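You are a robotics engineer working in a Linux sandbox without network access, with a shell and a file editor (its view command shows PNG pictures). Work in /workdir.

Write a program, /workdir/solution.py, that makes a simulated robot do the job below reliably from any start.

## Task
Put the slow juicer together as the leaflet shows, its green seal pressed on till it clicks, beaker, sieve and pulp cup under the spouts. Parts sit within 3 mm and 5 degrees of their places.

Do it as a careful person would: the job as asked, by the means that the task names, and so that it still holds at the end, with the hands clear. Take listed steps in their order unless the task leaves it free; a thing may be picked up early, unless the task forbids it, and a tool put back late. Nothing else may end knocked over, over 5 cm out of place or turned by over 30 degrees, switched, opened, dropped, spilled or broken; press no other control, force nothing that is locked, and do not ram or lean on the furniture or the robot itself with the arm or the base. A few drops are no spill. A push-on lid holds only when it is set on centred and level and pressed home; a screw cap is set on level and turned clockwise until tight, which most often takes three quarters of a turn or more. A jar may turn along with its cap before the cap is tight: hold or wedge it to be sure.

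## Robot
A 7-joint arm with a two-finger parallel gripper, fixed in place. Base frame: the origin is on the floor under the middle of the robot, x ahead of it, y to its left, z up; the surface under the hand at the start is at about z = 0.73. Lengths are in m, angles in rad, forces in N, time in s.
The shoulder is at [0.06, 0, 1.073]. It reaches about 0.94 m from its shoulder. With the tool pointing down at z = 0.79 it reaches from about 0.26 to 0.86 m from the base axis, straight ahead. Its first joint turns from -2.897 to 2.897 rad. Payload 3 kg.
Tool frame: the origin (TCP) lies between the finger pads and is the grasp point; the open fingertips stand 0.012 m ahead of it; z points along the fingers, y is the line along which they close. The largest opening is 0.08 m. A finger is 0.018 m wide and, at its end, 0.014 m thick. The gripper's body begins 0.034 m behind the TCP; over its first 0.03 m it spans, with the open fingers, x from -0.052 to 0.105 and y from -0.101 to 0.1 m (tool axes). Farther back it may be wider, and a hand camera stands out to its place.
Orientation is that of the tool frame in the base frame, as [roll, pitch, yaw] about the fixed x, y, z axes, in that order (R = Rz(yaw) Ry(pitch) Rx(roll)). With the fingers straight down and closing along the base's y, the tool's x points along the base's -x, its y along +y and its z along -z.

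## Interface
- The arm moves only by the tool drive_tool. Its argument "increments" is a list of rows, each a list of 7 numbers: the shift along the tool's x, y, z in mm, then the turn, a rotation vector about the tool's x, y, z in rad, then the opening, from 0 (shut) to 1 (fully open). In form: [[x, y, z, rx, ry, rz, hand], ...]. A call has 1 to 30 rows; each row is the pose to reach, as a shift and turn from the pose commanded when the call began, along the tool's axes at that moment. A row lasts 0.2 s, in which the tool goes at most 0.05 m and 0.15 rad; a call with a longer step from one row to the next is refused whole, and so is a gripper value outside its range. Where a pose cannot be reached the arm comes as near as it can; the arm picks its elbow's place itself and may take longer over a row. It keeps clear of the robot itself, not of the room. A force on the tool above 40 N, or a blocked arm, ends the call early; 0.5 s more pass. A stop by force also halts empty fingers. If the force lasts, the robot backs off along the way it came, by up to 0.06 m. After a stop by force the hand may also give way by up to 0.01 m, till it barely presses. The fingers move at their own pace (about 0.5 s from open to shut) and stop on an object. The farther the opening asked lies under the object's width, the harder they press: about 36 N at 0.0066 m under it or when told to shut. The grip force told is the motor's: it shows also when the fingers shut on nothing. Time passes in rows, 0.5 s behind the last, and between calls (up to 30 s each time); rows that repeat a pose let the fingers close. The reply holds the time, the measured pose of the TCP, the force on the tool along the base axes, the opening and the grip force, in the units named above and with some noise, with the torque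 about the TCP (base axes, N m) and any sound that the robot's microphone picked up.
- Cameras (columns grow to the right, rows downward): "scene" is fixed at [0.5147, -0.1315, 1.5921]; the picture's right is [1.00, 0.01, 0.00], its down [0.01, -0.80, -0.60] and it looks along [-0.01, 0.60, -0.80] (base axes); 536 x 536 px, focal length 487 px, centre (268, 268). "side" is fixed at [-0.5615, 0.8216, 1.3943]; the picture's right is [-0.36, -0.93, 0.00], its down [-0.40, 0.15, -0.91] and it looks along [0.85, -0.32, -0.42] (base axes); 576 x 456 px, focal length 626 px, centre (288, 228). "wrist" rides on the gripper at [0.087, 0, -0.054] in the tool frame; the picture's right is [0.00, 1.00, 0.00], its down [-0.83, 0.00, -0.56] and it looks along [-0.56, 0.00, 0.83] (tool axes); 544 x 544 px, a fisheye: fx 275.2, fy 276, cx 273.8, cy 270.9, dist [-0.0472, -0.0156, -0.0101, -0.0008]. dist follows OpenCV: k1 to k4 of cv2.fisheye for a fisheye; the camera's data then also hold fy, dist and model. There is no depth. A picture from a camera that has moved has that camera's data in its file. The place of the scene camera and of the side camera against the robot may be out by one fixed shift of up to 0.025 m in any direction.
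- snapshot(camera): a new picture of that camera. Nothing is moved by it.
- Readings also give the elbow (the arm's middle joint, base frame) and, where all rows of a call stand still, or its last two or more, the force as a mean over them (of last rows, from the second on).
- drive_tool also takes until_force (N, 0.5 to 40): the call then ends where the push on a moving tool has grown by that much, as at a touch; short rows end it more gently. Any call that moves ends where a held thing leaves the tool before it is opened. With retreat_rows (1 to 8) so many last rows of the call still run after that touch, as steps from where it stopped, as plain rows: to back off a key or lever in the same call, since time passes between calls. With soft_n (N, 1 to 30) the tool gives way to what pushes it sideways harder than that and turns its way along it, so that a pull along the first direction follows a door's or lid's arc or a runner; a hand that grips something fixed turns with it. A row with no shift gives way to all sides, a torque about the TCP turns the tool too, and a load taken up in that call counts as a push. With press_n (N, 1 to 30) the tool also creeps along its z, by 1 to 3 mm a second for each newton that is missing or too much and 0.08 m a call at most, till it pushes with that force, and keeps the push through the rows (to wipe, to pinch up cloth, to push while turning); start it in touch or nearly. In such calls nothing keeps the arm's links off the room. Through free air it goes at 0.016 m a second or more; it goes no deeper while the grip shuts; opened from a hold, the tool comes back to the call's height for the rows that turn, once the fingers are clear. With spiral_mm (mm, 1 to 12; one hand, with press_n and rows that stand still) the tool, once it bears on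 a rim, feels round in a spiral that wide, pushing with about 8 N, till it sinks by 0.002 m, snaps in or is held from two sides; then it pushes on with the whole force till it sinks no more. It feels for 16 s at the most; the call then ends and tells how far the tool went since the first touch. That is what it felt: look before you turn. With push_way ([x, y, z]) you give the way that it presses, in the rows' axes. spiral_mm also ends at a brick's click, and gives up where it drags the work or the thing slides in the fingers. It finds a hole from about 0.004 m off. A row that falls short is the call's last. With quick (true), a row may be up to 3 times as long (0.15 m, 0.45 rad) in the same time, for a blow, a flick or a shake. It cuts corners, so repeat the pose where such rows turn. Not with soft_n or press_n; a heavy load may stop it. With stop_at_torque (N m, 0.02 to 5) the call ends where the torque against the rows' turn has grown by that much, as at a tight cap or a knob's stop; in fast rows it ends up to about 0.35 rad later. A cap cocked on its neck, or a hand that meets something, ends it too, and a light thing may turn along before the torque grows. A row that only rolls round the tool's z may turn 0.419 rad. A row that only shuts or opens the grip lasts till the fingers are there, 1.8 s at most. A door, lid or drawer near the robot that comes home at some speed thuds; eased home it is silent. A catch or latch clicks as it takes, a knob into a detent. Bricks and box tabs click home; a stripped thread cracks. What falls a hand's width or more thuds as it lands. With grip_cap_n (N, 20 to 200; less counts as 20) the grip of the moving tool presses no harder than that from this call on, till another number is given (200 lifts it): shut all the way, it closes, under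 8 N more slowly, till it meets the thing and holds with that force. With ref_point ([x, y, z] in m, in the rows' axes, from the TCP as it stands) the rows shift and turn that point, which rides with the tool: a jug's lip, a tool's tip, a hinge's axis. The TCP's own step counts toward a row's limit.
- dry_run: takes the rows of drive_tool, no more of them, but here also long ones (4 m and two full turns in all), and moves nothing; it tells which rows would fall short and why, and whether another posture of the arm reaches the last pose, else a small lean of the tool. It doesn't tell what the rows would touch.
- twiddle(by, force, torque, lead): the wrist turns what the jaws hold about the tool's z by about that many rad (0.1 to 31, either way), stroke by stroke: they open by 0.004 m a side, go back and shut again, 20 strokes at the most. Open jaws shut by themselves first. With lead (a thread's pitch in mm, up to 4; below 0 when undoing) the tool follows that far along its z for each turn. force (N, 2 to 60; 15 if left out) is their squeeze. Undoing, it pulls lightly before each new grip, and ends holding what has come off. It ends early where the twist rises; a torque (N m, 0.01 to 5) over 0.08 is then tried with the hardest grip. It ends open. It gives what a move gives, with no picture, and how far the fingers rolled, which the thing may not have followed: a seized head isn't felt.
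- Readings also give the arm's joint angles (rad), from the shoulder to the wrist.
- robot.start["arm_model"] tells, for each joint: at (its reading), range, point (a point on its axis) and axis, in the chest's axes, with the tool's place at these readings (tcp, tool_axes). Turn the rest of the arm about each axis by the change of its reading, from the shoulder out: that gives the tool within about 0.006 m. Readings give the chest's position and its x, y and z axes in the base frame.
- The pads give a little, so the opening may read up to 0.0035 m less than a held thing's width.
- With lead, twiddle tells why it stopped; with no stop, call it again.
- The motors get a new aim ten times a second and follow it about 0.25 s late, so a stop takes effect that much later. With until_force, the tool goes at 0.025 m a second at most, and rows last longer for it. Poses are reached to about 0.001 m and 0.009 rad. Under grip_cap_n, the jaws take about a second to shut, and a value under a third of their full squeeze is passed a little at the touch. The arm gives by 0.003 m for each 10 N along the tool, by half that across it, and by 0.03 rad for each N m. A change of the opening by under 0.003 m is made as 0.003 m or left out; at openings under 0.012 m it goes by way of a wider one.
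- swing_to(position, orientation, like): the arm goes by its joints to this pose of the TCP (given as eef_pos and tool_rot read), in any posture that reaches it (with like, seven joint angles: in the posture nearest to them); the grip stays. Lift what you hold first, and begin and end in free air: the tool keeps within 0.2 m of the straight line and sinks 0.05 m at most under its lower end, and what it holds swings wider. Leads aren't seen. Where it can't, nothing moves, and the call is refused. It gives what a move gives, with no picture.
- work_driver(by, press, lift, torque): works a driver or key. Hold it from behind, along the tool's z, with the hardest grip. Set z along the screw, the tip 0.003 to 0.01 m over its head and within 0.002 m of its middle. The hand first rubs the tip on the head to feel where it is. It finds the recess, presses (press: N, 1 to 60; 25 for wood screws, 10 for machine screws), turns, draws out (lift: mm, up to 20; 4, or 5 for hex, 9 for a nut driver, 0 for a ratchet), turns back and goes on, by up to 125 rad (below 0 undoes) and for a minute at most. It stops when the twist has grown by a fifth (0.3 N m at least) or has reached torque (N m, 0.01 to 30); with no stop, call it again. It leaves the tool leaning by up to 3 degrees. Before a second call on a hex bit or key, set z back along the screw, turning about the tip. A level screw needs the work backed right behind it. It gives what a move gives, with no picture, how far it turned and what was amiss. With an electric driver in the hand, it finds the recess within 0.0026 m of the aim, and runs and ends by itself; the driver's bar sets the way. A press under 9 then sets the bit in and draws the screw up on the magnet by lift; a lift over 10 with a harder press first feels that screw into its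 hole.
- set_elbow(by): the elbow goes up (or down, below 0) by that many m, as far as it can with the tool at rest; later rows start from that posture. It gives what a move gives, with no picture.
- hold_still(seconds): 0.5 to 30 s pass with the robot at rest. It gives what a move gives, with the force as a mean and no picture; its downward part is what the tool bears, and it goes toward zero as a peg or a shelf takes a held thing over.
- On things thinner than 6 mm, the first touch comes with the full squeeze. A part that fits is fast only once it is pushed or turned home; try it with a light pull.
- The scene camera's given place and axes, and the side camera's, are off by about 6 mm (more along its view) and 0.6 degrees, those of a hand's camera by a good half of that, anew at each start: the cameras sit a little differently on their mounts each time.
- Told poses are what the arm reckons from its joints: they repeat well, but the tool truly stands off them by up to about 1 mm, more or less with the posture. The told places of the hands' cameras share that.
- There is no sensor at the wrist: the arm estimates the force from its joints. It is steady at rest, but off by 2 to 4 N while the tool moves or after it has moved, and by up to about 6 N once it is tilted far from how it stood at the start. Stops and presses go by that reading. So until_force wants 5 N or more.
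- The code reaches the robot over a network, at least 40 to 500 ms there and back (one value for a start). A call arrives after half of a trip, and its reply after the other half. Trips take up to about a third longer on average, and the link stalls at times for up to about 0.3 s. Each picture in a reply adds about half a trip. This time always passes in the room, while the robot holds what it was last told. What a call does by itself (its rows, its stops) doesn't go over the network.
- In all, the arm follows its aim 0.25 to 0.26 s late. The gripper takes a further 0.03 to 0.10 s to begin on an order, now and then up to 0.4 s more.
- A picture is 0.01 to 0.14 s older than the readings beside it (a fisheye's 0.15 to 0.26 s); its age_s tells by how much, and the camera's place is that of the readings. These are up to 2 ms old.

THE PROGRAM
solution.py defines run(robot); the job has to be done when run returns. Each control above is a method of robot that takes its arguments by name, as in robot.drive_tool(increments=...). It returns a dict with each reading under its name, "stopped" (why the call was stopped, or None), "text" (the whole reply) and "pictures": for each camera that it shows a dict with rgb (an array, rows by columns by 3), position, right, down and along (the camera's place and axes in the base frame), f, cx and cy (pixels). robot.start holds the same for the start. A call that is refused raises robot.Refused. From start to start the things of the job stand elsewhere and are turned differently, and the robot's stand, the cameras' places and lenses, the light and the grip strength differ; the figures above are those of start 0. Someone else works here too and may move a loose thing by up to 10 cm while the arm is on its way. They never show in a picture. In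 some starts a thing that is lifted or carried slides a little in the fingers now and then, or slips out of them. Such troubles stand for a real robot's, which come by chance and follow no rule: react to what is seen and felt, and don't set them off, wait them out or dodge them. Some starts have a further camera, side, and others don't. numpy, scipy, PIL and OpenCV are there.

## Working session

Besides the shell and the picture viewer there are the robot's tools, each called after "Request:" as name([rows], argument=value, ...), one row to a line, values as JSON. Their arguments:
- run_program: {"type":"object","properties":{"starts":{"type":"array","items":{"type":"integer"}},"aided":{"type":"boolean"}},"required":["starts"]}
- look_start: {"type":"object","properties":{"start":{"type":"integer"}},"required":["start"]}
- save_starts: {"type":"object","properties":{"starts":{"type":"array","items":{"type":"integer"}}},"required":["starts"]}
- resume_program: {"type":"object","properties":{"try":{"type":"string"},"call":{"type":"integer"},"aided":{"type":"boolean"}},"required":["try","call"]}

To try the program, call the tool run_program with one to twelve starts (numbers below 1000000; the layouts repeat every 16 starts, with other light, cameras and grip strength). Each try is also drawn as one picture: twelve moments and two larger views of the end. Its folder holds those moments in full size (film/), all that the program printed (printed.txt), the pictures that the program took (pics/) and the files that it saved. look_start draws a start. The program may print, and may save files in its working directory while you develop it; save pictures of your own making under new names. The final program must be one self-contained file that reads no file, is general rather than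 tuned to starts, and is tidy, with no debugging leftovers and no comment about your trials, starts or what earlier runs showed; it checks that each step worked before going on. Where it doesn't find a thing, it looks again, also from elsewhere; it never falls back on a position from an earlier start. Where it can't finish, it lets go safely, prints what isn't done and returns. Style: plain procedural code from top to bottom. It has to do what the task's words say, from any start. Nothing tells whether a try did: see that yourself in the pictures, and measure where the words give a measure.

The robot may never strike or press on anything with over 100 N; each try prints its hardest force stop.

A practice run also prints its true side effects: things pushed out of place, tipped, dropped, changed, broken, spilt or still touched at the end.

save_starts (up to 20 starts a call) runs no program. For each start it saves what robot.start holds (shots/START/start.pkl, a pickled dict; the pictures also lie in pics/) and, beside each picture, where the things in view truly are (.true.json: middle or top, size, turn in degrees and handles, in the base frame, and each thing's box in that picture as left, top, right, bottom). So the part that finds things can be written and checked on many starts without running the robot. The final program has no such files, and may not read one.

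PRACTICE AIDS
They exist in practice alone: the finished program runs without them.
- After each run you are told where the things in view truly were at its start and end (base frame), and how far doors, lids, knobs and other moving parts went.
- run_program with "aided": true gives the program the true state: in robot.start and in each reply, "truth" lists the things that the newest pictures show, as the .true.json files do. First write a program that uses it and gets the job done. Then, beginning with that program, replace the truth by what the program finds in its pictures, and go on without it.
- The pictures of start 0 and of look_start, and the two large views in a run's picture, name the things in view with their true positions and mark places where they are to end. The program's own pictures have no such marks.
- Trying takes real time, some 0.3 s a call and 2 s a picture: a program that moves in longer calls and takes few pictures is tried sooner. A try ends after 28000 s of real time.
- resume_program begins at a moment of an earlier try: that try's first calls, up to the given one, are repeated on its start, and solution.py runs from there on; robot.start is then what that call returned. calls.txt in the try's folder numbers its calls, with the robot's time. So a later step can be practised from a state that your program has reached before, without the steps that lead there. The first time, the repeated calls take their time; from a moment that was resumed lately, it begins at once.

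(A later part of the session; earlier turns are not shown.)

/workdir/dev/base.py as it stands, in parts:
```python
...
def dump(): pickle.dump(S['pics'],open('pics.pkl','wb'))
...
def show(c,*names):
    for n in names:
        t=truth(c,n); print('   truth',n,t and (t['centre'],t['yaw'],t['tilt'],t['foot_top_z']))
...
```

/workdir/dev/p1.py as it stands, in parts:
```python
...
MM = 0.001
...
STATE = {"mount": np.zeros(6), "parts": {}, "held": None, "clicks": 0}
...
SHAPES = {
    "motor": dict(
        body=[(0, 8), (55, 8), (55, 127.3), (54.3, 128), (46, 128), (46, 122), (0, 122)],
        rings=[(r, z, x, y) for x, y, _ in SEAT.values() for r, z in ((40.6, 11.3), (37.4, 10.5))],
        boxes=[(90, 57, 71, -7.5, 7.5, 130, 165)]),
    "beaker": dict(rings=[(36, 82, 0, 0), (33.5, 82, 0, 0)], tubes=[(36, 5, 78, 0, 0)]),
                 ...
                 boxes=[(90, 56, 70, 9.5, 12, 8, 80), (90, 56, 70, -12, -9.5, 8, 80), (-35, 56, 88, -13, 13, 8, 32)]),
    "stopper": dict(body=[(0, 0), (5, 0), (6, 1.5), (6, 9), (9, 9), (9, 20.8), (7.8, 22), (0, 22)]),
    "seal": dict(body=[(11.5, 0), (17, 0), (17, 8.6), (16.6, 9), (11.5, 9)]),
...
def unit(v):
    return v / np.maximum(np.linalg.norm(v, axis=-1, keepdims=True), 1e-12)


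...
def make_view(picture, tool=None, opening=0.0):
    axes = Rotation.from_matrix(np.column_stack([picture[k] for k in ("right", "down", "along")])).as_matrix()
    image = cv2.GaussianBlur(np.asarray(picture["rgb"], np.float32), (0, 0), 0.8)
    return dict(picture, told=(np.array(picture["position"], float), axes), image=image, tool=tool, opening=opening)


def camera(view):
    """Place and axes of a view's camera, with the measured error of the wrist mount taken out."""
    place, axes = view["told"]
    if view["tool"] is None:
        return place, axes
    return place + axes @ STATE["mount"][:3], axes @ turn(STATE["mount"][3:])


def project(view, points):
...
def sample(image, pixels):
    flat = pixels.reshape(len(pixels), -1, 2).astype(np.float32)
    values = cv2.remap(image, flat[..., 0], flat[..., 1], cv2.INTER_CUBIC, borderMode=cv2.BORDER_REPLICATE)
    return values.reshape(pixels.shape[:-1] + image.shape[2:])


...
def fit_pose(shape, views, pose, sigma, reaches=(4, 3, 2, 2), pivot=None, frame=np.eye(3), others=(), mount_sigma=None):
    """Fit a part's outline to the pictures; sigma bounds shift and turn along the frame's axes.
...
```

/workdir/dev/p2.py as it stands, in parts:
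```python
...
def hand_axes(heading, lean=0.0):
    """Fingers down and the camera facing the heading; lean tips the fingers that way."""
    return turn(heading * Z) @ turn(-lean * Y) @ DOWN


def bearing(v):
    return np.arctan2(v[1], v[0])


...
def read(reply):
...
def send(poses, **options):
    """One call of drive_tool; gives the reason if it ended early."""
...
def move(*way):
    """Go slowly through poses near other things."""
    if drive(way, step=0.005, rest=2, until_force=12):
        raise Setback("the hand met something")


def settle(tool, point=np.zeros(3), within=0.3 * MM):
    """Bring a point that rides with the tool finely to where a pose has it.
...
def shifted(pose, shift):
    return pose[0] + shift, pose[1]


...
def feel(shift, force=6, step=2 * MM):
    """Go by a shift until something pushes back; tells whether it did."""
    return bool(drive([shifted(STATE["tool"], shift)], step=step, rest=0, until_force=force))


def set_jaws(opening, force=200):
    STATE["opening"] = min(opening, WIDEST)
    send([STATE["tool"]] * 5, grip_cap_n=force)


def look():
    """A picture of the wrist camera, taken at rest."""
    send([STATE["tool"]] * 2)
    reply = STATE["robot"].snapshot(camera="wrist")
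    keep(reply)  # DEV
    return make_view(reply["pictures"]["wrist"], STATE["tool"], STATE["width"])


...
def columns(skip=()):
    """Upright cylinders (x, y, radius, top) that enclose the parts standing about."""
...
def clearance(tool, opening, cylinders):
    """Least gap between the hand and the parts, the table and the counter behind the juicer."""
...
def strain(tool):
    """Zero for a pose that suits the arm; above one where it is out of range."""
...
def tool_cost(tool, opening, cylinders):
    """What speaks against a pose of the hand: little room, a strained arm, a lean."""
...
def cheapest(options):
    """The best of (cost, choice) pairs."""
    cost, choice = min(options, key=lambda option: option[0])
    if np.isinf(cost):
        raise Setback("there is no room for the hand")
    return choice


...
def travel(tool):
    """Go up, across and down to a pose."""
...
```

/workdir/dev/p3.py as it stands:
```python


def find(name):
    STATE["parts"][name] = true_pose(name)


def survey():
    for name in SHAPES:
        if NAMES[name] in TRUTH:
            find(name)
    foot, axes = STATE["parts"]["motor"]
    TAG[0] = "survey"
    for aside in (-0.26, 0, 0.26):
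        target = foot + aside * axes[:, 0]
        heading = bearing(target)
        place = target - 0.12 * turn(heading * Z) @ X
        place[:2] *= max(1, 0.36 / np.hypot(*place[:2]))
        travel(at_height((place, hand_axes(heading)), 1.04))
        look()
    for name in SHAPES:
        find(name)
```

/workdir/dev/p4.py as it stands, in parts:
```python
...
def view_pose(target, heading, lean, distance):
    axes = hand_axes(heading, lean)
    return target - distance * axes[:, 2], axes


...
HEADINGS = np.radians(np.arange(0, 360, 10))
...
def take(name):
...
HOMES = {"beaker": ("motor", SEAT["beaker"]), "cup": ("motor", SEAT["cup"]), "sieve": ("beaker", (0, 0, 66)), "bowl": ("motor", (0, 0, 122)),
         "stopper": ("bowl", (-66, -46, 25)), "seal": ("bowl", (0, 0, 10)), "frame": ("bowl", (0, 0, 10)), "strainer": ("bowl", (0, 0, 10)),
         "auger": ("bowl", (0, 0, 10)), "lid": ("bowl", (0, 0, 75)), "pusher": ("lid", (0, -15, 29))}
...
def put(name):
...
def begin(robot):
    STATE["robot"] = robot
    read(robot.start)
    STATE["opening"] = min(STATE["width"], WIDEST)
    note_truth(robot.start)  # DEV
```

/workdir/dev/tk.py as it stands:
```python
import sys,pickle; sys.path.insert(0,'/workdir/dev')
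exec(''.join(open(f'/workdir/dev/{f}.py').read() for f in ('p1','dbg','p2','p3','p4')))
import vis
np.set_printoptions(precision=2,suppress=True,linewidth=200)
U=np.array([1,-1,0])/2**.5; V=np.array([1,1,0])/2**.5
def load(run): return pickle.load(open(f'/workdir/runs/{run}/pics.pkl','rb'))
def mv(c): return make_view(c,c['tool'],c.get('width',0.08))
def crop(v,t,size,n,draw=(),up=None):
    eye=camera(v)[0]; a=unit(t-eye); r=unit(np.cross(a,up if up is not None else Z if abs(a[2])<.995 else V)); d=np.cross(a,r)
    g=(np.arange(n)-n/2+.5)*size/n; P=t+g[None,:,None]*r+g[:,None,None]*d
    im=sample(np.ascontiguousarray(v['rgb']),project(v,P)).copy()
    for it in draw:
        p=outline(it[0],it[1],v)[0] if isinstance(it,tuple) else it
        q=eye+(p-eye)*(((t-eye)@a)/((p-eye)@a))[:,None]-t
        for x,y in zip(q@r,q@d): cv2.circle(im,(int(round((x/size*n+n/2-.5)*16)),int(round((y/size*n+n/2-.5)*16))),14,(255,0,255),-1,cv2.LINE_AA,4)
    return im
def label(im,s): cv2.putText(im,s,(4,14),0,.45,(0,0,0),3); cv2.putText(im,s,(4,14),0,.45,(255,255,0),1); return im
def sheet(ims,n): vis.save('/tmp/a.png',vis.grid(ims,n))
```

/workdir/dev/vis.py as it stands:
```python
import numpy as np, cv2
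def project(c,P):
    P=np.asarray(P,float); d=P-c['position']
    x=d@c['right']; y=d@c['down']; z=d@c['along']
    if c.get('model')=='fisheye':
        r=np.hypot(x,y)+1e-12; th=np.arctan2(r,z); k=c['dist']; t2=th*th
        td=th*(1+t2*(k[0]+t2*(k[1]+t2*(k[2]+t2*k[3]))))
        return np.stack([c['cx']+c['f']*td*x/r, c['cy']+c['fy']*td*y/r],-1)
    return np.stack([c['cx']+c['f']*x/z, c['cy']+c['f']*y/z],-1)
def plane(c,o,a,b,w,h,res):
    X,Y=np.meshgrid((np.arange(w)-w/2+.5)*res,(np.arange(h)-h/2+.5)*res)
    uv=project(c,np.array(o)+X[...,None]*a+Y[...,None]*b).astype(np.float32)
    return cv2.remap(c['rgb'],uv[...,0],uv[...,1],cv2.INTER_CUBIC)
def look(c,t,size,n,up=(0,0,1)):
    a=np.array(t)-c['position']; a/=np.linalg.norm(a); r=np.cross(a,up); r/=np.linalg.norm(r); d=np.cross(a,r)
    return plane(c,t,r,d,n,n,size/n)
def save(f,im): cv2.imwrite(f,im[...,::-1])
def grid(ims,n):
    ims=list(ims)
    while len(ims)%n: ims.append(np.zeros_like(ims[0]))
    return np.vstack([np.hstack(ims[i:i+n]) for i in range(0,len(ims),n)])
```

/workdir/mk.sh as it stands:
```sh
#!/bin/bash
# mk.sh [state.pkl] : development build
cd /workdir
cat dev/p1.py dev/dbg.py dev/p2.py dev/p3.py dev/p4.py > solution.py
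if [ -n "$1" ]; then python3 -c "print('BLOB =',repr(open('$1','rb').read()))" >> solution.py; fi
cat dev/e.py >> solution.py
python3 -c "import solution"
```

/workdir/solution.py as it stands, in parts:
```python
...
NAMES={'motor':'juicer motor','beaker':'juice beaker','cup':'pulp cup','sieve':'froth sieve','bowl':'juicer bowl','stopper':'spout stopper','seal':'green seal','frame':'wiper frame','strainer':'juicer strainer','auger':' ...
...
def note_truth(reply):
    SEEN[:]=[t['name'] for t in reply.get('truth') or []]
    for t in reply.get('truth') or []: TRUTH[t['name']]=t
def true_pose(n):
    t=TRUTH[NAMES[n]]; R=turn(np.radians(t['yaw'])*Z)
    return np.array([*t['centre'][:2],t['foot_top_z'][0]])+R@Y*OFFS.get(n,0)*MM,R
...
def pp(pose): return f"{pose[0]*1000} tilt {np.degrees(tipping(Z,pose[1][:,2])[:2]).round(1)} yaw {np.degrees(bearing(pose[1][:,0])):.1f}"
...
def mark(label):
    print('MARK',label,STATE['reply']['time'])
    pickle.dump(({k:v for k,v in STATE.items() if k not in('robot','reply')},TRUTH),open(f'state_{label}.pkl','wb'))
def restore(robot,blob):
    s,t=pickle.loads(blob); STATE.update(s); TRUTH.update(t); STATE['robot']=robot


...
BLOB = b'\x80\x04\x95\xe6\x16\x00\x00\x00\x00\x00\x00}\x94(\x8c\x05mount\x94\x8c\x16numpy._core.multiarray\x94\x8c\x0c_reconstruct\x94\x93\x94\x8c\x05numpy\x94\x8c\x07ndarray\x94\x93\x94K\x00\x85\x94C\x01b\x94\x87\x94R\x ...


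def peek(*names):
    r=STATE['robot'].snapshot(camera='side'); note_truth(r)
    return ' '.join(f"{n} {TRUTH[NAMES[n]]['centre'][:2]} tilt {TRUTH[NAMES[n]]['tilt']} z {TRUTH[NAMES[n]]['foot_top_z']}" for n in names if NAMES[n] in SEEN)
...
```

Request:
resume_program(try="035_start13", call=216, aided=true)

```text
start 13: the program ran to its end; ended at 396 s after 39 calls; force stops 0; side effects: none; picture: runs/036_start13/film.png
truly, at the start (base frame, m): juicer motor middle [0.427, 0.357, 0.812], turned -45.0 degrees; juicer bowl middle [0.147, 0.486, 0.774], turned -45.0 degrees; wiper frame middle [0.207, 0.606, 0.762], turned -45.0 degrees; juicer strainer middle [0.322, 0.54, 0.765], turned -45.0 degrees; auger middle [0.581, 0.021, 0.771], turned -45.0 degrees; chute lid middle [0.5, 0.123, 0.781], turned -45.0 degrees; fruit pusher middle [0.713, 0.153, 0.773], turned -172.0 degrees; spout stopper middle [0.181, 0.346, 0.745], turned 173.0 degrees; juice beaker middle [0.568, 0.224, 0.775], turned -45.0 degrees; pulp cup middle [0.646, 0.093, 0.775], turned -147.0 degrees; froth sieve middle [0.67, 0.27, 0.747], turned 41.0 degrees; green seal middle [0.346, 0.717, 0.734], turned 33.0 degrees; left draining tray middle [0.224, 0.532, 0.736], turned -45.0 degrees; right draining tray middle [0.603, 0.153, 0.736], turned -45.0 degrees; juicer leaflet middle [0.761, 0.651, 1.033], turned -46.0 degrees
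truly, at the end (base frame, m): juicer motor middle [0.428, 0.357, 0.812], turned -45.0 degrees; juicer bowl middle [0.441, 0.369, 0.892], turned -45.0 degrees; wiper frame middle [0.207, 0.606, 0.762], turned -45.0 degrees; juicer strainer middle [0.322, 0.54, 0.765], turned -45.0 degrees; auger middle [0.582, 0.022, 0.771], turned -70.0 degrees; chute lid middle [0.5, 0.123, 0.781], turned -45.0 degrees; fruit pusher middle [0.713, 0.153, 0.773], turned -172.0 degrees; spout stopper middle [0.358, 0.381, 0.89], turned 146.0 degrees; juice beaker middle [0.338, 0.385, 0.779], turned -65.0 degrees; pulp cup middle [0.456, 0.268, 0.779], turned -91.0 degrees; froth sieve middle [0.339, 0.385, 0.817], turned 21.0 degrees; left draining tray middle [0.224, 0.532, 0.736], turned -45.0 degrees; right draining tray middle [0.603, 0.153, 0.736], turned -45.0 degrees
   grip stopper [-1.0786 -0.7763 24.4432] [ 0.7588 -1.1907  0.    ] 0.8
[0.1 0.1 7.4] [0.8, -0.4, -0.6] stopper [0.358, 0.381] tilt 1 z [0.885, 0.907] bowl [0.44, 0.369] tilt 0 z [0.852, 0.933]
[0.2 0.4 7.1] [0.6, -0.4, 2.6] stopper [0.358, 0.381] tilt 1 z [0.884, 0.907] bowl [0.44, 0.369] tilt 0 z [0.852, 0.932]
[-0.  -0.   6.1] [0.1, 0.8, 3.1] stopper [0.357, 0.381] tilt 1 z [0.883, 0.906] bowl [0.439, 0.369] tilt 1 z [0.85, 0.936]
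[-0.7  0.4  4.9] [0.0, -0.5, 5.7] stopper [0.357, 0.382] tilt 1 z [0.882, 0.905] bowl [0.439, 0.369] tilt 3 z [0.849, 0.939]
[-0.1  0.3  3.6] [-0.6, 0.6, 5.6] stopper [0.357, 0.381] tilt 1 z [0.881, 0.904] bowl [0.439, 0.369] tilt 2 z [0.849, 0.938]
[0.1 0.1 2.8] [-2.3, -0.6, 6.3] stopper [0.357, 0.381] tilt 2 z [0.88, 0.903] bowl [0.439, 0.369] tilt 2 z [0.849, 0.938]
[-0.   0.4  2.1] [-2.6, -1.2, 9.2] stopper [0.357, 0.381] tilt 2 z [0.879, 0.902] bowl [0.439, 0.369] tilt 2 z [0.849, 0.938]
[-0.   0.3  1.1] [-4.1, 0.7, 11.0] stopper [0.357, 0.381] tilt 1 z [0.878, 0.901] bowl [0.439, 0.369] tilt 3 z [0.849, 0.939]
[0.1 0.2 0.5] [-4.3, 0.9, 11.1] stopper [0.357, 0.381] tilt 2 z [0.878, 0.9] bowl [0.439, 0.369] tilt 3 z [0.849, 0.939]
[-0.   0.2  0.4] [-5.5, 0.1, 14.9] stopper [0.357, 0.381] tilt 1 z [0.878, 0.9] bowl [0.439, 0.369] tilt 3 z [0.849, 0.939]
[-0.   0.2  0.4] [-6.6, -1.2, 19.6] stopper [0.357, 0.381] tilt 1 z [0.878, 0.9] bowl [0.439, 0.369] tilt 3 z [0.849, 0.939]
[-0.   0.3  0.1] [-7.3, -1.8, 21.0] stopper [0.357, 0.381] tilt 1 z [0.878, 0.9] bowl [0.439, 0.369] tilt 3 z [0.849, 0.939]
[-0.   0.3 -1. ] [-8.0, -1.8, 21.3] stopper [0.357, 0.381] tilt 0 z [0.877, 0.9] bowl [0.439, 0.369] tilt 3 z [0.849, 0.939]
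    t 389.8 p [0.3569, 0.3809, 0.9004] F [-3.6, 0.3, 8.0] w 0.0167 31.0
      truth stopper ([0.358, 0.381, 0.89], 146.0, 2, [0.879, 0.902])
      truth bowl ([0.441, 0.369, 0.892], -45.0, 0, [0.852, 0.932])
```

```bash
cd /workdir; tail -1 runs/036_start13/calls.txt; cat > dev/e.py <<'E'


def peek(*names):
    r=STATE['robot'].snapshot(camera='side'); note_truth(r)
    return ' '.join(f"{n} {TRUTH[NAMES[n]]['centre'][:2]} tilt {TRUTH[NAMES[n]]['tilt']} z {TRUTH[NAMES[n]]['foot_top_z']}" for n in names if NAMES[n] in SEEN)
def run(robot):
    try:
        restore(robot,BLOB); begin(robot); STATE['held']=None; STATE['opening']=.08
        T=STATE['tool']; S=np.array([.3578,.381,.89]); heading=bearing(-T[1][:,0]); print(np.degrees(heading))
        def side():
            a=hand_axes(heading,np.radians(-45)); STATE['opening']=.08
            move((S-.03*a[:,2]+.02*Z,a)); look(); move(T)
        side()
        set_jaws(0); settle((S+.03*Z,T[1])); feel(-.015*Z,5); T0=STATE['tool']
        for i in range(12):
            now=STATE['tool']
            r=send([(np.r_[T0[0][:2],now[0][2]-.002],T0[1])]*3)
            F=STATE['reply']['contact_force']; print(STATE['tool'][0],F,peek('stopper','bowl'))
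            if r or F[2]>30: break
        send([shifted(STATE['tool'],.015*Z)]*3); move(T); show('stopper','bowl')
        side(); show('stopper','bowl')
    finally:
        dump()
E
./mk.sh runs/035_start13/state_stopper_held.pkl
```

```text
255 396.3 s snapshot
```

Request:
resume_program(try="036_start13", call=255, aided=true)

```text
start 13: the program crashed; ended at 399 s after 1 calls; force stops 0; side effects: sj bowl is still touched; picture: runs/037_start13/film.png
truly, at the start (base frame, m): juicer motor middle [0.427, 0.357, 0.812], turned -45.0 degrees; juicer bowl middle [0.147, 0.486, 0.774], turned -45.0 degrees; wiper frame middle [0.207, 0.606, 0.762], turned -45.0 degrees; juicer strainer middle [0.322, 0.54, 0.765], turned -45.0 degrees; auger middle [0.581, 0.021, 0.771], turned -45.0 degrees; chute lid middle [0.5, 0.123, 0.781], turned -45.0 degrees; fruit pusher middle [0.713, 0.153, 0.773], turned -172.0 degrees; spout stopper middle [0.181, 0.346, 0.745], turned 173.0 degrees; juice beaker middle [0.568, 0.224, 0.775], turned -45.0 degrees; pulp cup middle [0.646, 0.093, 0.775], turned -147.0 degrees; froth sieve middle [0.67, 0.27, 0.747], turned 41.0 degrees; green seal middle [0.346, 0.717, 0.734], turned 33.0 degrees; left draining tray middle [0.224, 0.532, 0.736], turned -45.0 degrees; right draining tray middle [0.603, 0.153, 0.736], turned -45.0 degrees; juicer leaflet middle [0.761, 0.651, 1.033], turned -46.0 degrees
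truly, at the end (base frame, m): juicer motor middle [0.428, 0.357, 0.812], turned -45.0 degrees; juicer bowl middle [0.441, 0.369, 0.892], turned -44.0 degrees; wiper frame middle [0.207, 0.606, 0.762], turned -45.0 degrees; juicer strainer middle [0.322, 0.54, 0.765], turned -45.0 degrees; auger middle [0.582, 0.022, 0.771], turned -70.0 degrees; chute lid middle [0.5, 0.123, 0.781], turned -45.0 degrees; fruit pusher middle [0.713, 0.153, 0.773], turned -172.0 degrees; spout stopper middle [0.359, 0.379, 0.89], turned 147.0 degrees; juice beaker middle [0.338, 0.385, 0.779], turned -65.0 degrees; pulp cup middle [0.456, 0.268, 0.779], turned -91.0 degrees; froth sieve middle [0.339, 0.385, 0.817], turned 21.0 degrees; green seal middle [0.438, 0.366, 0.867], turned 36.0 degrees; left draining tray middle [0.224, 0.532, 0.736], turned -45.0 degrees; right draining tray middle [0.603, 0.153, 0.736], turned -45.0 degrees
15.10274656134907
Traceback (most recent call last):
  File "solution.py", line 751, in run
    side()
    ~~~~^^
  File "solution.py", line 750, in side
    move((S-.03*a[:,2]+.02*Z,a)); look(); move(T)
    ~~~~^^^^^^^^^^^^^^^^^^^^^^^^
  File "solution.py", line 424, in move
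    raise Setback("the hand met something")
<run_path>.Setback: the hand met something
```

```bash
cd /workdir; python3 - <<'E'
s=open('dev/e.py').read()
s=s.replace("""            a=hand_axes(heading,np.radians(-45)); STATE['opening']=.08
            move((S-.03*a[:,2]+.02*Z,a)); look(); move(T)
""","""            STATE['opening']=.08; C=columns()
            p=cheapest([(tool_cost(t,.08,C)+10*d-6*l,t) for h in HEADINGS for l in (.5,.65,.8) for d in (.04,.06,.08) for t in [view_pose(S,h,-l,d)]])
            travel(p); look(); travel(T)
""")
open('dev/e.py','w').write(s)
E
./mk.sh runs/035_start13/state_stopper_held.pkl
```

```text
(no output)
```

Request:
resume_program(try="036_start13", call=255, aided=true)

```text
start 13: the program ran to its end; ended at 469 s after 42 calls; force stops 1, the hardest at 40 N; side effects: none; picture: runs/038_start13/film.png
truly, at the start (base frame, m): juicer motor middle [0.427, 0.357, 0.812], turned -45.0 degrees; juicer bowl middle [0.147, 0.486, 0.774], turned -45.0 degrees; wiper frame middle [0.207, 0.606, 0.762], turned -45.0 degrees; juicer strainer middle [0.322, 0.54, 0.765], turned -45.0 degrees; auger middle [0.581, 0.021, 0.771], turned -45.0 degrees; chute lid middle [0.5, 0.123, 0.781], turned -45.0 degrees; fruit pusher middle [0.713, 0.153, 0.773], turned -172.0 degrees; spout stopper middle [0.181, 0.346, 0.745], turned 173.0 degrees; juice beaker middle [0.568, 0.224, 0.775], turned -45.0 degrees; pulp cup middle [0.646, 0.093, 0.775], turned -147.0 degrees; froth sieve middle [0.67, 0.27, 0.747], turned 41.0 degrees; green seal middle [0.346, 0.717, 0.734], turned 33.0 degrees; left draining tray middle [0.224, 0.532, 0.736], turned -45.0 degrees; right draining tray middle [0.603, 0.153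, 0.736], turned -45.0 degrees; juicer leaflet middle [0.761, 0.651, 1.033], turned -46.0 degrees
truly, at the end (base frame, m): juicer motor middle [0.428, 0.357, 0.812], turned -45.0 degrees; juicer bowl middle [0.44, 0.369, 0.892], turned -46.0 degrees; wiper frame middle [0.207, 0.606, 0.762], turned -45.0 degrees; juicer strainer middle [0.322, 0.54, 0.765], turned -45.0 degrees; auger middle [0.582, 0.022, 0.771], turned -70.0 degrees; chute lid middle [0.5, 0.123, 0.781], turned -45.0 degrees; fruit pusher middle [0.713, 0.153, 0.773], turned -172.0 degrees; spout stopper middle [0.358, 0.383, 0.89], turned 146.0 degrees; juice beaker middle [0.338, 0.385, 0.779], turned -65.0 degrees; pulp cup middle [0.456, 0.268, 0.779], turned -91.0 degrees; froth sieve middle [0.339, 0.385, 0.817], turned 21.0 degrees; left draining tray middle [0.224, 0.532, 0.736], turned -45.0 degrees; right draining tray middle [0.603, 0.153, 0.736], turned -45.0 degrees
15.10274656134907
[0.357  0.3807 0.9131] [-0.1, -1.9, 3.5] stopper [0.358, 0.381] tilt 2 z [0.879, 0.901] bowl [0.44, 0.369] tilt 1 z [0.851, 0.933]
[0.3572 0.3814 0.9131] [-2.2, -3.2, 7.1] stopper [0.358, 0.381] tilt 2 z [0.878, 0.901] bowl [0.44, 0.369] tilt 1 z [0.851, 0.934]
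[0.3568 0.3813 0.9125] [-5.6, -2.6, 10.5] stopper [0.358, 0.381] tilt 2 z [0.878, 0.901] bowl [0.44, 0.369] tilt 2 z [0.85, 0.936]
[0.3566 0.3813 0.9124] [-6.3, -1.6, 15.1] stopper [0.358, 0.381] tilt 1 z [0.878, 0.9] bowl [0.44, 0.369] tilt 2 z [0.85, 0.937]
[0.3567 0.3814 0.9122] [-10.6, -0.1, 20.4] stopper [0.358, 0.381] tilt 2 z [0.878, 0.9] bowl [0.439, 0.369] tilt 2 z [0.85, 0.938]
[0.3567 0.3811 0.9121] [-13.4, -0.7, 24.7] stopper [0.358, 0.381] tilt 2 z [0.878, 0.9] bowl [0.439, 0.369] tilt 2 z [0.85, 0.938]
[0.3568 0.3811 0.9122] [-15.9, 1.0, 27.4] stopper [0.358, 0.381] tilt 2 z [0.878, 0.9] bowl [0.439, 0.369] tilt 2 z [0.849, 0.938]
      stop 445.7 in row 3: the force on the tool passed its limit at  [0.358, 0.3805, 0.9133] [-1.0, -5.0, 4.9]
[0.358  0.3805 0.9133] [-1.0, -5.0, 4.9] stopper [0.358, 0.383] tilt 2 z [0.878, 0.901] bowl [0.44, 0.37] tilt 1 z [0.851, 0.934]
      truth stopper ([0.358, 0.383, 0.89], 146.0, 2, [0.878, 0.901])
      truth bowl ([0.44, 0.37, 0.892], -46.0, 1, [0.851, 0.934])
      truth stopper ([0.358, 0.383, 0.89], 146.0, 2, [0.879, 0.902])
      truth bowl ([0.44, 0.369, 0.892], -46.0, 0, [0.852, 0.932])
```

```bash
cd /workdir; python3 - <<'E'
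exec(open('dev/tk.py').read())
P=load('038_start13'); ims=[]
for c in P:
    STATE['mount']=c['mount']
    ims.append(label(crop(mv(c),np.array([.358,.382,.885]),.06,500),c['name']))
sheet(ims,2)
E
```

```text
(no output)
```

View /tmp/a.png

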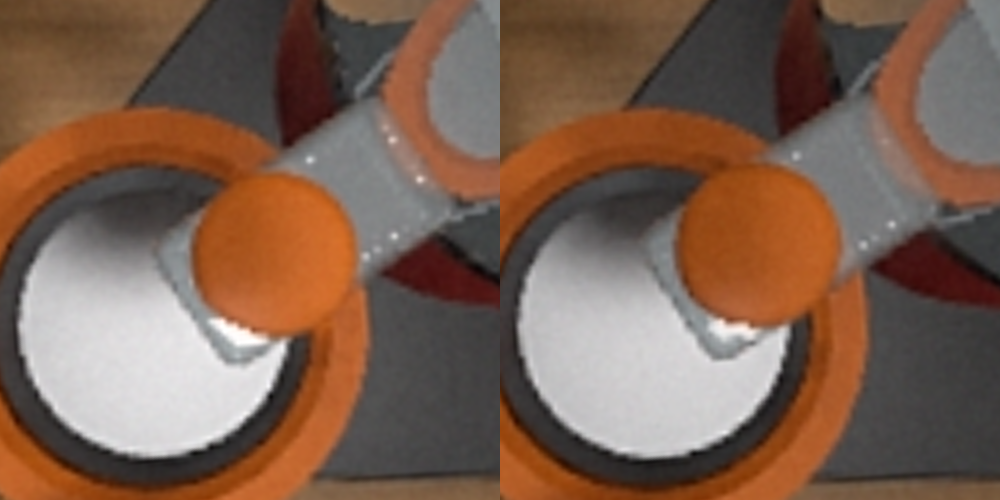

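```bash
cd /workdir; cat > dev/e.py <<'E'


def run(robot):
    try:
        restore(robot,BLOB); begin(robot); STATE['held']=None; STATE['opening']=.08
        S=np.array([.3578,.381,.888]); C=columns()
        for l,d in ((-.5,.05),):
          for h in np.radians([150,200]):
            for lean in (.75,):
                t=view_pose(S,h+np.pi,lean,.06); print(np.degrees(h),tool_cost(t,.08,C),clearance(t,.08,C),strain(t))
        opts=sorted([(tool_cost(t,.08,C)+20*d-8*l,np.degrees(h),l,d,t) for h in HEADINGS for l in (.5,.65,.8) for d in (.04,.06,.08) for t in [view_pose(S,h,l,d)]],key=lambda o:o[0])
        print([o[:4] for o in opts[:3]])
        travel(opts[0][4]); look()
    finally:
        dump()
E
./mk.sh runs/035_start13/state_stopper_held.pkl
```

```text
(no output)
```

Request:
resume_program(try="036_start13", call=255, aided=true)

```text
start 13: the program ran to its end; ended at 405 s after 4 calls; force stops 0; side effects: none; picture: runs/039_start13/film.png
truly, at the start (base frame, m): juicer motor middle [0.427, 0.357, 0.812], turned -45.0 degrees; juicer bowl middle [0.147, 0.486, 0.774], turned -45.0 degrees; wiper frame middle [0.207, 0.606, 0.762], turned -45.0 degrees; juicer strainer middle [0.322, 0.54, 0.765], turned -45.0 degrees; auger middle [0.581, 0.021, 0.771], turned -45.0 degrees; chute lid middle [0.5, 0.123, 0.781], turned -45.0 degrees; fruit pusher middle [0.713, 0.153, 0.773], turned -172.0 degrees; spout stopper middle [0.181, 0.346, 0.745], turned 173.0 degrees; juice beaker middle [0.568, 0.224, 0.775], turned -45.0 degrees; pulp cup middle [0.646, 0.093, 0.775], turned -147.0 degrees; froth sieve middle [0.67, 0.27, 0.747], turned 41.0 degrees; green seal middle [0.346, 0.717, 0.734], turned 33.0 degrees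; left draining tray middle [0.224, 0.532, 0.736], turned -45.0 degrees; right draining tray middle [0.603, 0.153, 0.736], turned -45.0 degrees; juicer leaflet middle [0.761, 0.651, 1.033], turned -46.0 degrees
truly, at the end (base frame, m): juicer motor middle [0.428, 0.357, 0.812], turned -45.0 degrees; juicer bowl middle [0.441, 0.369, 0.892], turned -45.0 degrees; wiper frame middle [0.207, 0.606, 0.762], turned -45.0 degrees; juicer strainer middle [0.322, 0.54, 0.765], turned -45.0 degrees; auger middle [0.582, 0.022, 0.771], turned -70.0 degrees; chute lid middle [0.5, 0.123, 0.781], turned -45.0 degrees; fruit pusher middle [0.713, 0.153, 0.773], turned -172.0 degrees; spout stopper middle [0.358, 0.381, 0.89], turned 146.0 degrees; juice beaker middle [0.338, 0.385, 0.779], turned -65.0 degrees; pulp cup middle [0.456, 0.268, 0.779], turned -91.0 degrees; froth sieve middle [0.339, 0.385, 0.817], turned 21.0 degrees; left draining tray middle [0.224, 0.532, 0.736], turned -45.0 degrees; right draining tray middle [0.603, 0.153, 0.736], turned -45.0 degrees
150.0 2.2500676805000506 0.039121065705943314 0.005817237318956487
200.0 2.250000000000001 0.039121065705943314 0.0
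[(np.float64(-3.2), np.float64(0.0), 0.8, 0.04), (np.float64(-3.2), np.float64(10.0), 0.8, 0.04), (np.float64(-3.2), np.float64(20.0), 0.8, 0.04)]
```

```bash
cd /workdir; python3 - <<'E'
exec(open('dev/tk.py').read())
P=load('039_start13'); ims=[]
for c in P:
    STATE['mount']=c['mount']; v=mv(c)
    ims.append(label(crop(v,np.array([.358,.381,.885]),.05,600),'side'))
    ims.append(label(crop(v,np.array([.358,.381,.885]),.05,600,[(SHAPES['stopper'],(np.array([.358,.381,.879]),np.eye(3)))]),'model foot .879'))
sheet(ims,2)
E
```

```text
(no output)
```

View /tmp/a.png

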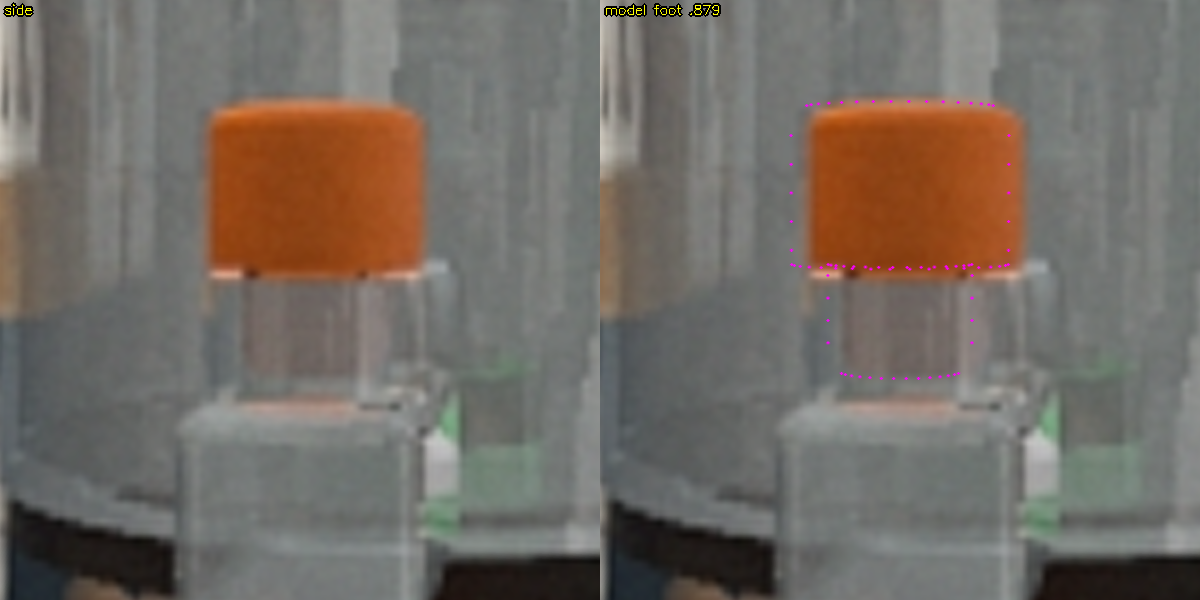

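```bash
cd /workdir; sed -i 's/(-66, -46, 25)/(-66, -46, 27)/' dev/p4.py; sed -i 's/(6, 1.5), (6, 9), (9, 9), (9, 20.8)/(6, 1.5), (6, 8), (9, 8), (9, 20.8)/' dev/p1.py
cat > dev/e.py <<'E'


def run(robot):
    try:
        restore(robot,BLOB); begin(robot)
        for n in ('auger','lid','pusher'):
            take(n); mark(n+'_held'); put(n); mark(n)
        move(shifted(STATE['tool'],.03*Z)); look(); show(*SHAPES)
    finally:
        dump()
E
./mk.sh runs/035_start13/state_strainer.pkl
```

```text
(no output)
```

Request:
resume_program(try="035_start13", call=267, aided=true)

```text
start 13: the program ran to its end; ended at 605 s after 73 calls; force stops 0; side effects: none; picture: runs/040_start13/film.png
truly, at the start (base frame, m): juicer motor middle [0.427, 0.357, 0.812], turned -45.0 degrees; juicer bowl middle [0.147, 0.486, 0.774], turned -45.0 degrees; wiper frame middle [0.207, 0.606, 0.762], turned -45.0 degrees; juicer strainer middle [0.322, 0.54, 0.765], turned -45.0 degrees; auger middle [0.581, 0.021, 0.771], turned -45.0 degrees; chute lid middle [0.5, 0.123, 0.781], turned -45.0 degrees; fruit pusher middle [0.713, 0.153, 0.773], turned -172.0 degrees; spout stopper middle [0.181, 0.346, 0.745], turned 173.0 degrees; juice beaker middle [0.568, 0.224, 0.775], turned -45.0 degrees; pulp cup middle [0.646, 0.093, 0.775], turned -147.0 degrees; froth sieve middle [0.67, 0.27, 0.747], turned 41.0 degrees; green seal middle [0.346, 0.717, 0.734], turned 33.0 degrees; left draining tray middle [0.224, 0.532, 0.736], turned -45.0 degrees; right draining tray middle [0.603, 0.153, 0.736], turned -45.0 degrees; juicer leaflet middle [0.761, 0.651, 1.033], turned -46.0 degrees
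truly, at the end (base frame, m): juicer motor middle [0.428, 0.357, 0.812], turned -45.0 degrees; juicer bowl middle [0.439, 0.369, 0.892], turned -46.0 degrees; wiper frame middle [0.437, 0.367, 0.89], turned -45.0 degrees; juicer strainer middle [0.437, 0.368, 0.893], turned -45.0 degrees; auger middle [0.437, 0.367, 0.9], turned -40.0 degrees; chute lid middle [0.442, 0.372, 0.977], turned -45.0 degrees; fruit pusher middle [0.426, 0.357, 0.997], turned -162.0 degrees; spout stopper middle [0.357, 0.382, 0.893], turned 145.0 degrees; juice beaker middle [0.338, 0.385, 0.779], turned -65.0 degrees; pulp cup middle [0.456, 0.268, 0.779], turned -91.0 degrees; froth sieve middle [0.339, 0.385, 0.817], turned 21.0 degrees
truly, parts that move: coffee mill drawer slides from 0 (shut) to 70 (open) mm: -0 at the start, -0 to -0 on the way, -0 at the end
   fit auger [583.1458  21.5171 733.8974] tilt [ 0.1 -0.3] yaw -74.8 0.41
   gripped auger t 484.8 p [0.5837, 0.0215, 0.8066] F [-0.5, -1.2, 0.5] w 0.0195 30.9
MARK auger_held 487.3
   grip auger [ 3.2148 -0.6138 73.235 ] [ 0.2367  1.8057 -0.    ] 0.74
   down auger: high by 0.1 t 500.7 p [0.4374, 0.367, 0.9354] F [2.2, -0.2, 1.2] w 0.0195 30.9
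      truth auger ([0.437, 0.367, 0.9], -40.0, 0, [0.862, 0.937])
MARK auger 506.4
   fit lid [494.9991 117.847  733.868 ] tilt [-0.  0.] yaw -44.7 0.58
   gripped lid t 524.4 p [0.4841, 0.1074, 0.8197] F [-0.7, 1.7, 1.1] w 0.0418 30.6
MARK lid_held 526.9
   grip lid [-14.8453  -0.9751  85.7133] [ 0.2389 -0.0753  0.    ] 0.43
   down lid: high by 4.6 t 539.8 p [0.4264, 0.3568, 1.0173] F [0.4, -0.7, 0.5] w 0.0418 30.7
      truth lid ([0.441, 0.372, 0.977], -45.0, 2, [0.927, 1.028])
MARK lid 545.6
   fit pusher [712.5522 151.7748 733.8913] tilt [0. 0.] yaw -172.0 0.46
   gripped pusher t 568.3 p [0.7124, 0.1521, 0.8118] F [1.2, -0.9, 0.2] w 0.0428 30.6
MARK pusher_held 570.8
   grip pusher [-1.419   0.0949 79.051 ] [-0.4699 -0.4272  0.    ] 0.64
   down pusher: high by -3.4 t 595.2 p [0.4261, 0.3558, 1.0362] F [2.2, -1.0, 1.7] w 0.0425 30.3
      truth pusher ([0.426, 0.357, 0.997], -162.0, 2, [0.957, 1.037])
MARK pusher 601.1
      truth motor ([0.428, 0.357, 0.812], -45.0, 0, [0.73, 0.895])
      truth beaker ([0.338, 0.385, 0.779], -65.0, 0, [0.738, 0.82])
      truth cup ([0.456, 0.268, 0.779], -91.0, 0, [0.738, 0.82])
      truth sieve ([0.339, 0.385, 0.817], 21.0, 0, [0.804, 0.83])
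      truth bowl ([0.439, 0.369, 0.892], -46.0, 0, [0.852, 0.932])
      truth stopper ([0.357, 0.382, 0.893], 145.0, 2, [0.882, 0.905])
      truth seal None
      truth frame ([0.437, 0.367, 0.89], -45.0, 0, [0.862, 0.918])
      truth strainer ([0.437, 0.368, 0.893], -45.0, 0, [0.862, 0.924])
      truth auger ([0.437, 0.367, 0.9], -40.0, 0, [0.862, 0.937])
      truth lid ([0.442, 0.372, 0.977], -45.0, 2, [0.927, 1.028])
      truth pusher ([0.426, 0.357, 0.997], -162.0, 2, [0.957, 1.037])
```

```bash
cd /workdir; python3 - <<'E'
exec(open('dev/tk.py').read())
P=load('040_start13'); ims=[]; print([c['name'] for c in P])
for c in P:
    STATE['mount']=c['mount']; v=mv(c)
    if c['name'] in('put lid','put pusher'):
        ims.append(label(crop(v,np.array([.437,.367,.935]),.19,400),c['name']))
sheet(ims,3)
E
grep -n " 526.9\| 545.6\| 506.4" runs/040_start13/calls.txt
```

```text
['take auger', 'put auger', 'put auger', 'take lid', 'put lid', 'put lid', 'take pusher', 'put pusher', 'put pusher', 'put pusher']
288:288 506.4 s drive_tool
298:298 526.9 s drive_tool
309:309 545.6 s drive_tool
```

View /tmp/a.png

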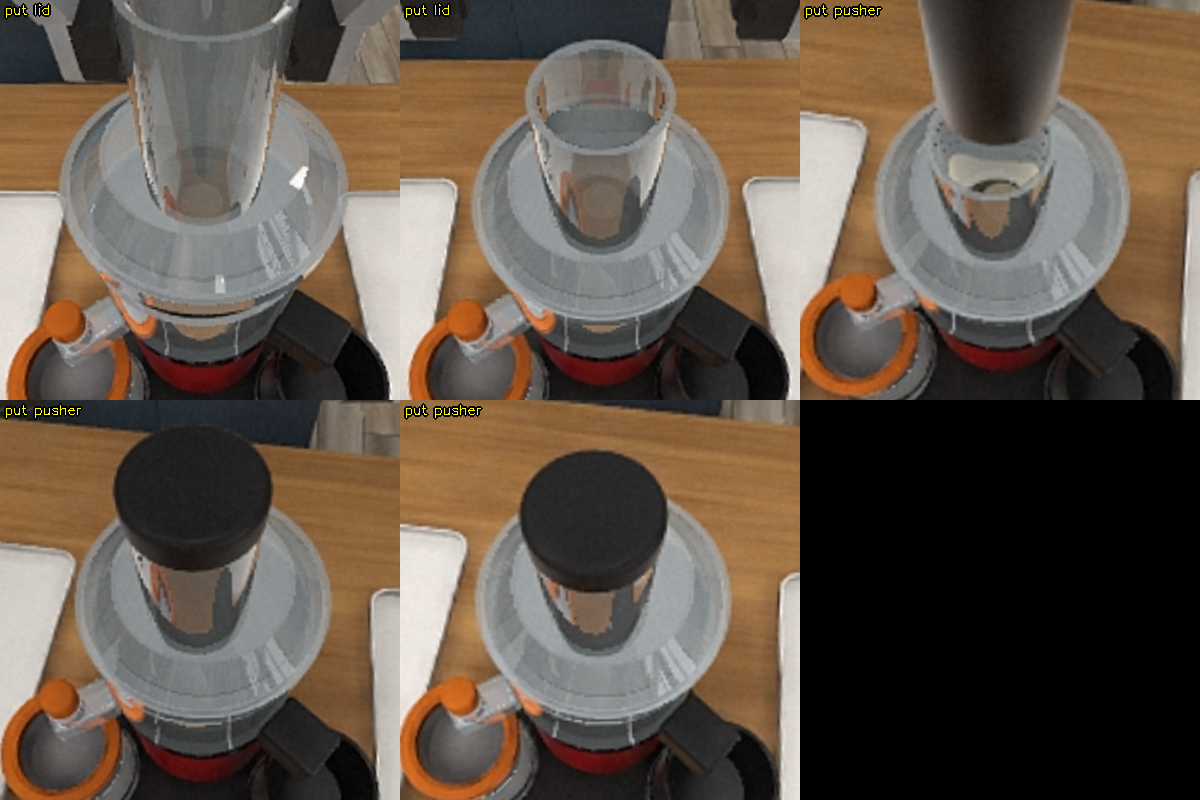

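```bash
cd /workdir; python3 - <<'E'
exec(open('dev/tk.py').read())
P,T=pickle.load(open('runs/005_start14/parts.pkl','rb'))
TRUTH.update(T)
ims=[]
for n,idx,off,size in (('bowl',range(7,14),(0,.062,.06),.07),('lid',range(69,76),(0,.06,.008),.06)):
    for i in list(idx)+[idx[0]]:
        v=make_view(P[i],None); p,R=true_pose(n)
        ims.append(label(crop(v,p+R@off,size,300),f'{n} {i}'))
sheet(ims,4)
E
```

```text
(no output)
```

View /tmp/a.png

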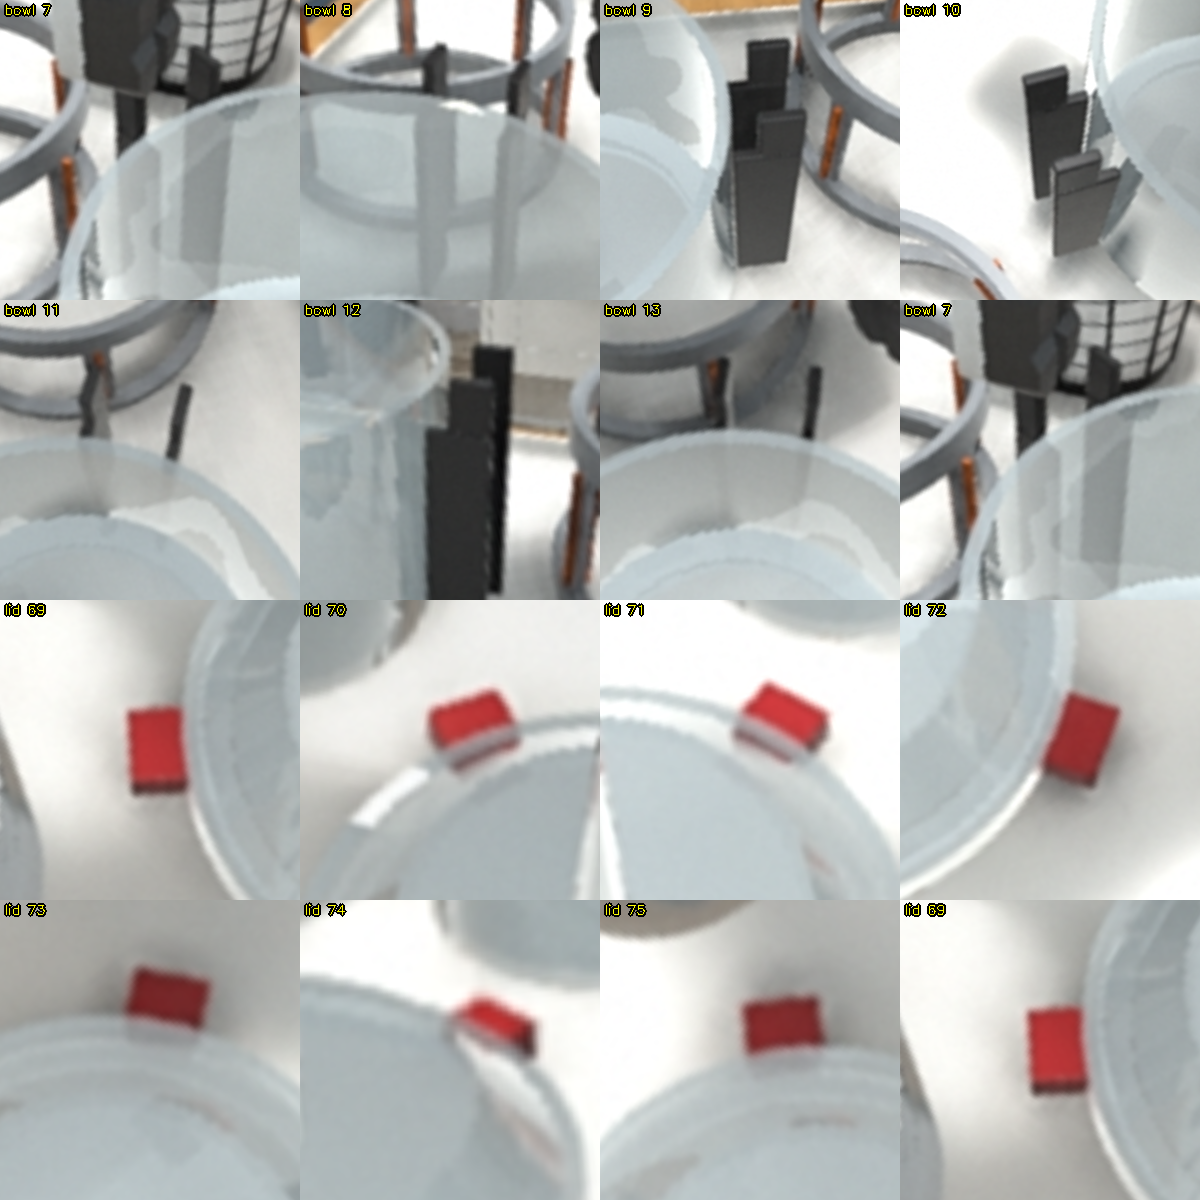

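```bash
cd /workdir; python3 - <<'E'
exec(open('dev/tk.py').read())
P,T=pickle.load(open('runs/005_start14/parts.pkl','rb'))
TRUTH.update(T)
views=[make_view(c,c['tool'],.08) if isinstance(c['tool'],tuple) and np.shape(c['tool'][1])==(3,3) else make_view(c,None) for c in P]
print(type(P[0]['tool']),views[0]['tool'] is None)
pose,s=fit_pose(SHAPES['motor'],views[:7],true_pose('motor'),(0.01, 0.01, 0.0003, 0, 0, 0.1), (12, 9, 6, 4, 3, 2, 2, 2),mount_sigma=(0.005, 0.005, 0.005, 0.01, 0.01, 0.01))
print(pp(pose),s,STATE['mount']*1000); pickle.dump(STATE['mount'],open('dev/mount14.pkl','wb'))
B,s=fit_pose(SHAPES['bowl'],views[7:14],true_pose('bowl'),(.005,.005,.0003,0,0,.05),(6,4,3,2,2)); print(pp(B),s)
L,s=fit_pose(SHAPES['lid'],views[69:76],true_pose('lid'),(.005,.005,.0003,0,0,.05),(6,4,3,2,2)); print(pp(L),s)
def rect(v,pose,o,a,b,size,n):
    g=(np.arange(n)-n/2+.5)*size/n
    Pts=np.array(o)+g[None,:,None]*np.array(a)-g[:,None,None]*np.array(b)
    im=sample(np.ascontiguousarray(v['rgb']),project(v,pose[0]+Pts*MM@pose[1].T)).copy()
    for k in range(-int(size/2),int(size/2)+1,5):
        x=int(k/size*n+n/2); cv2.line(im,(x,0),(x,n),(0,200,255) if k else (255,0,0),1); cv2.line(im,(0,x),(n,x),(0,200,255) if k else (255,0,0),1)
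    return im
ims=[]
for i in (9,10,12):
    eye=(camera(views[i])[0]-B[0])@B[1]; x=12*np.sign(eye[0])
    ims.append(label(rect(views[i],B,(x,60,70),(0,1,0),(0,0,1),40,400),f'bowl {i} centre y60 z70 eye {(eye*1000).round()}'))
for i in (69,72,74):
    eye=(camera(views[i])[0]-L[0])@L[1]; e=unit(eye*(1,1,0)); t=np.cross(Z,e)
    ims.append(label(rect(views[i],L,t*55+10*Z,t,(0,0,1),40,400),f'lid {i} centre r55 z10 eye {(eye*1000).round()}'))
sheet(ims,3)
E
```

```text
<class 'tuple'> False
[437.74 295.34 729.78] tilt [-0.  0.] yaw -45.1 0.7860358 [ 4.07 -1.8  -2.56  6.43  4.06 -3.71]
[144.3  412.14 733.71] tilt [-0. -0.] yaw -44.9 0.54460627
[495.77  48.16 733.77] tilt [ 0. -0.] yaw -45.4 0.4357275
```

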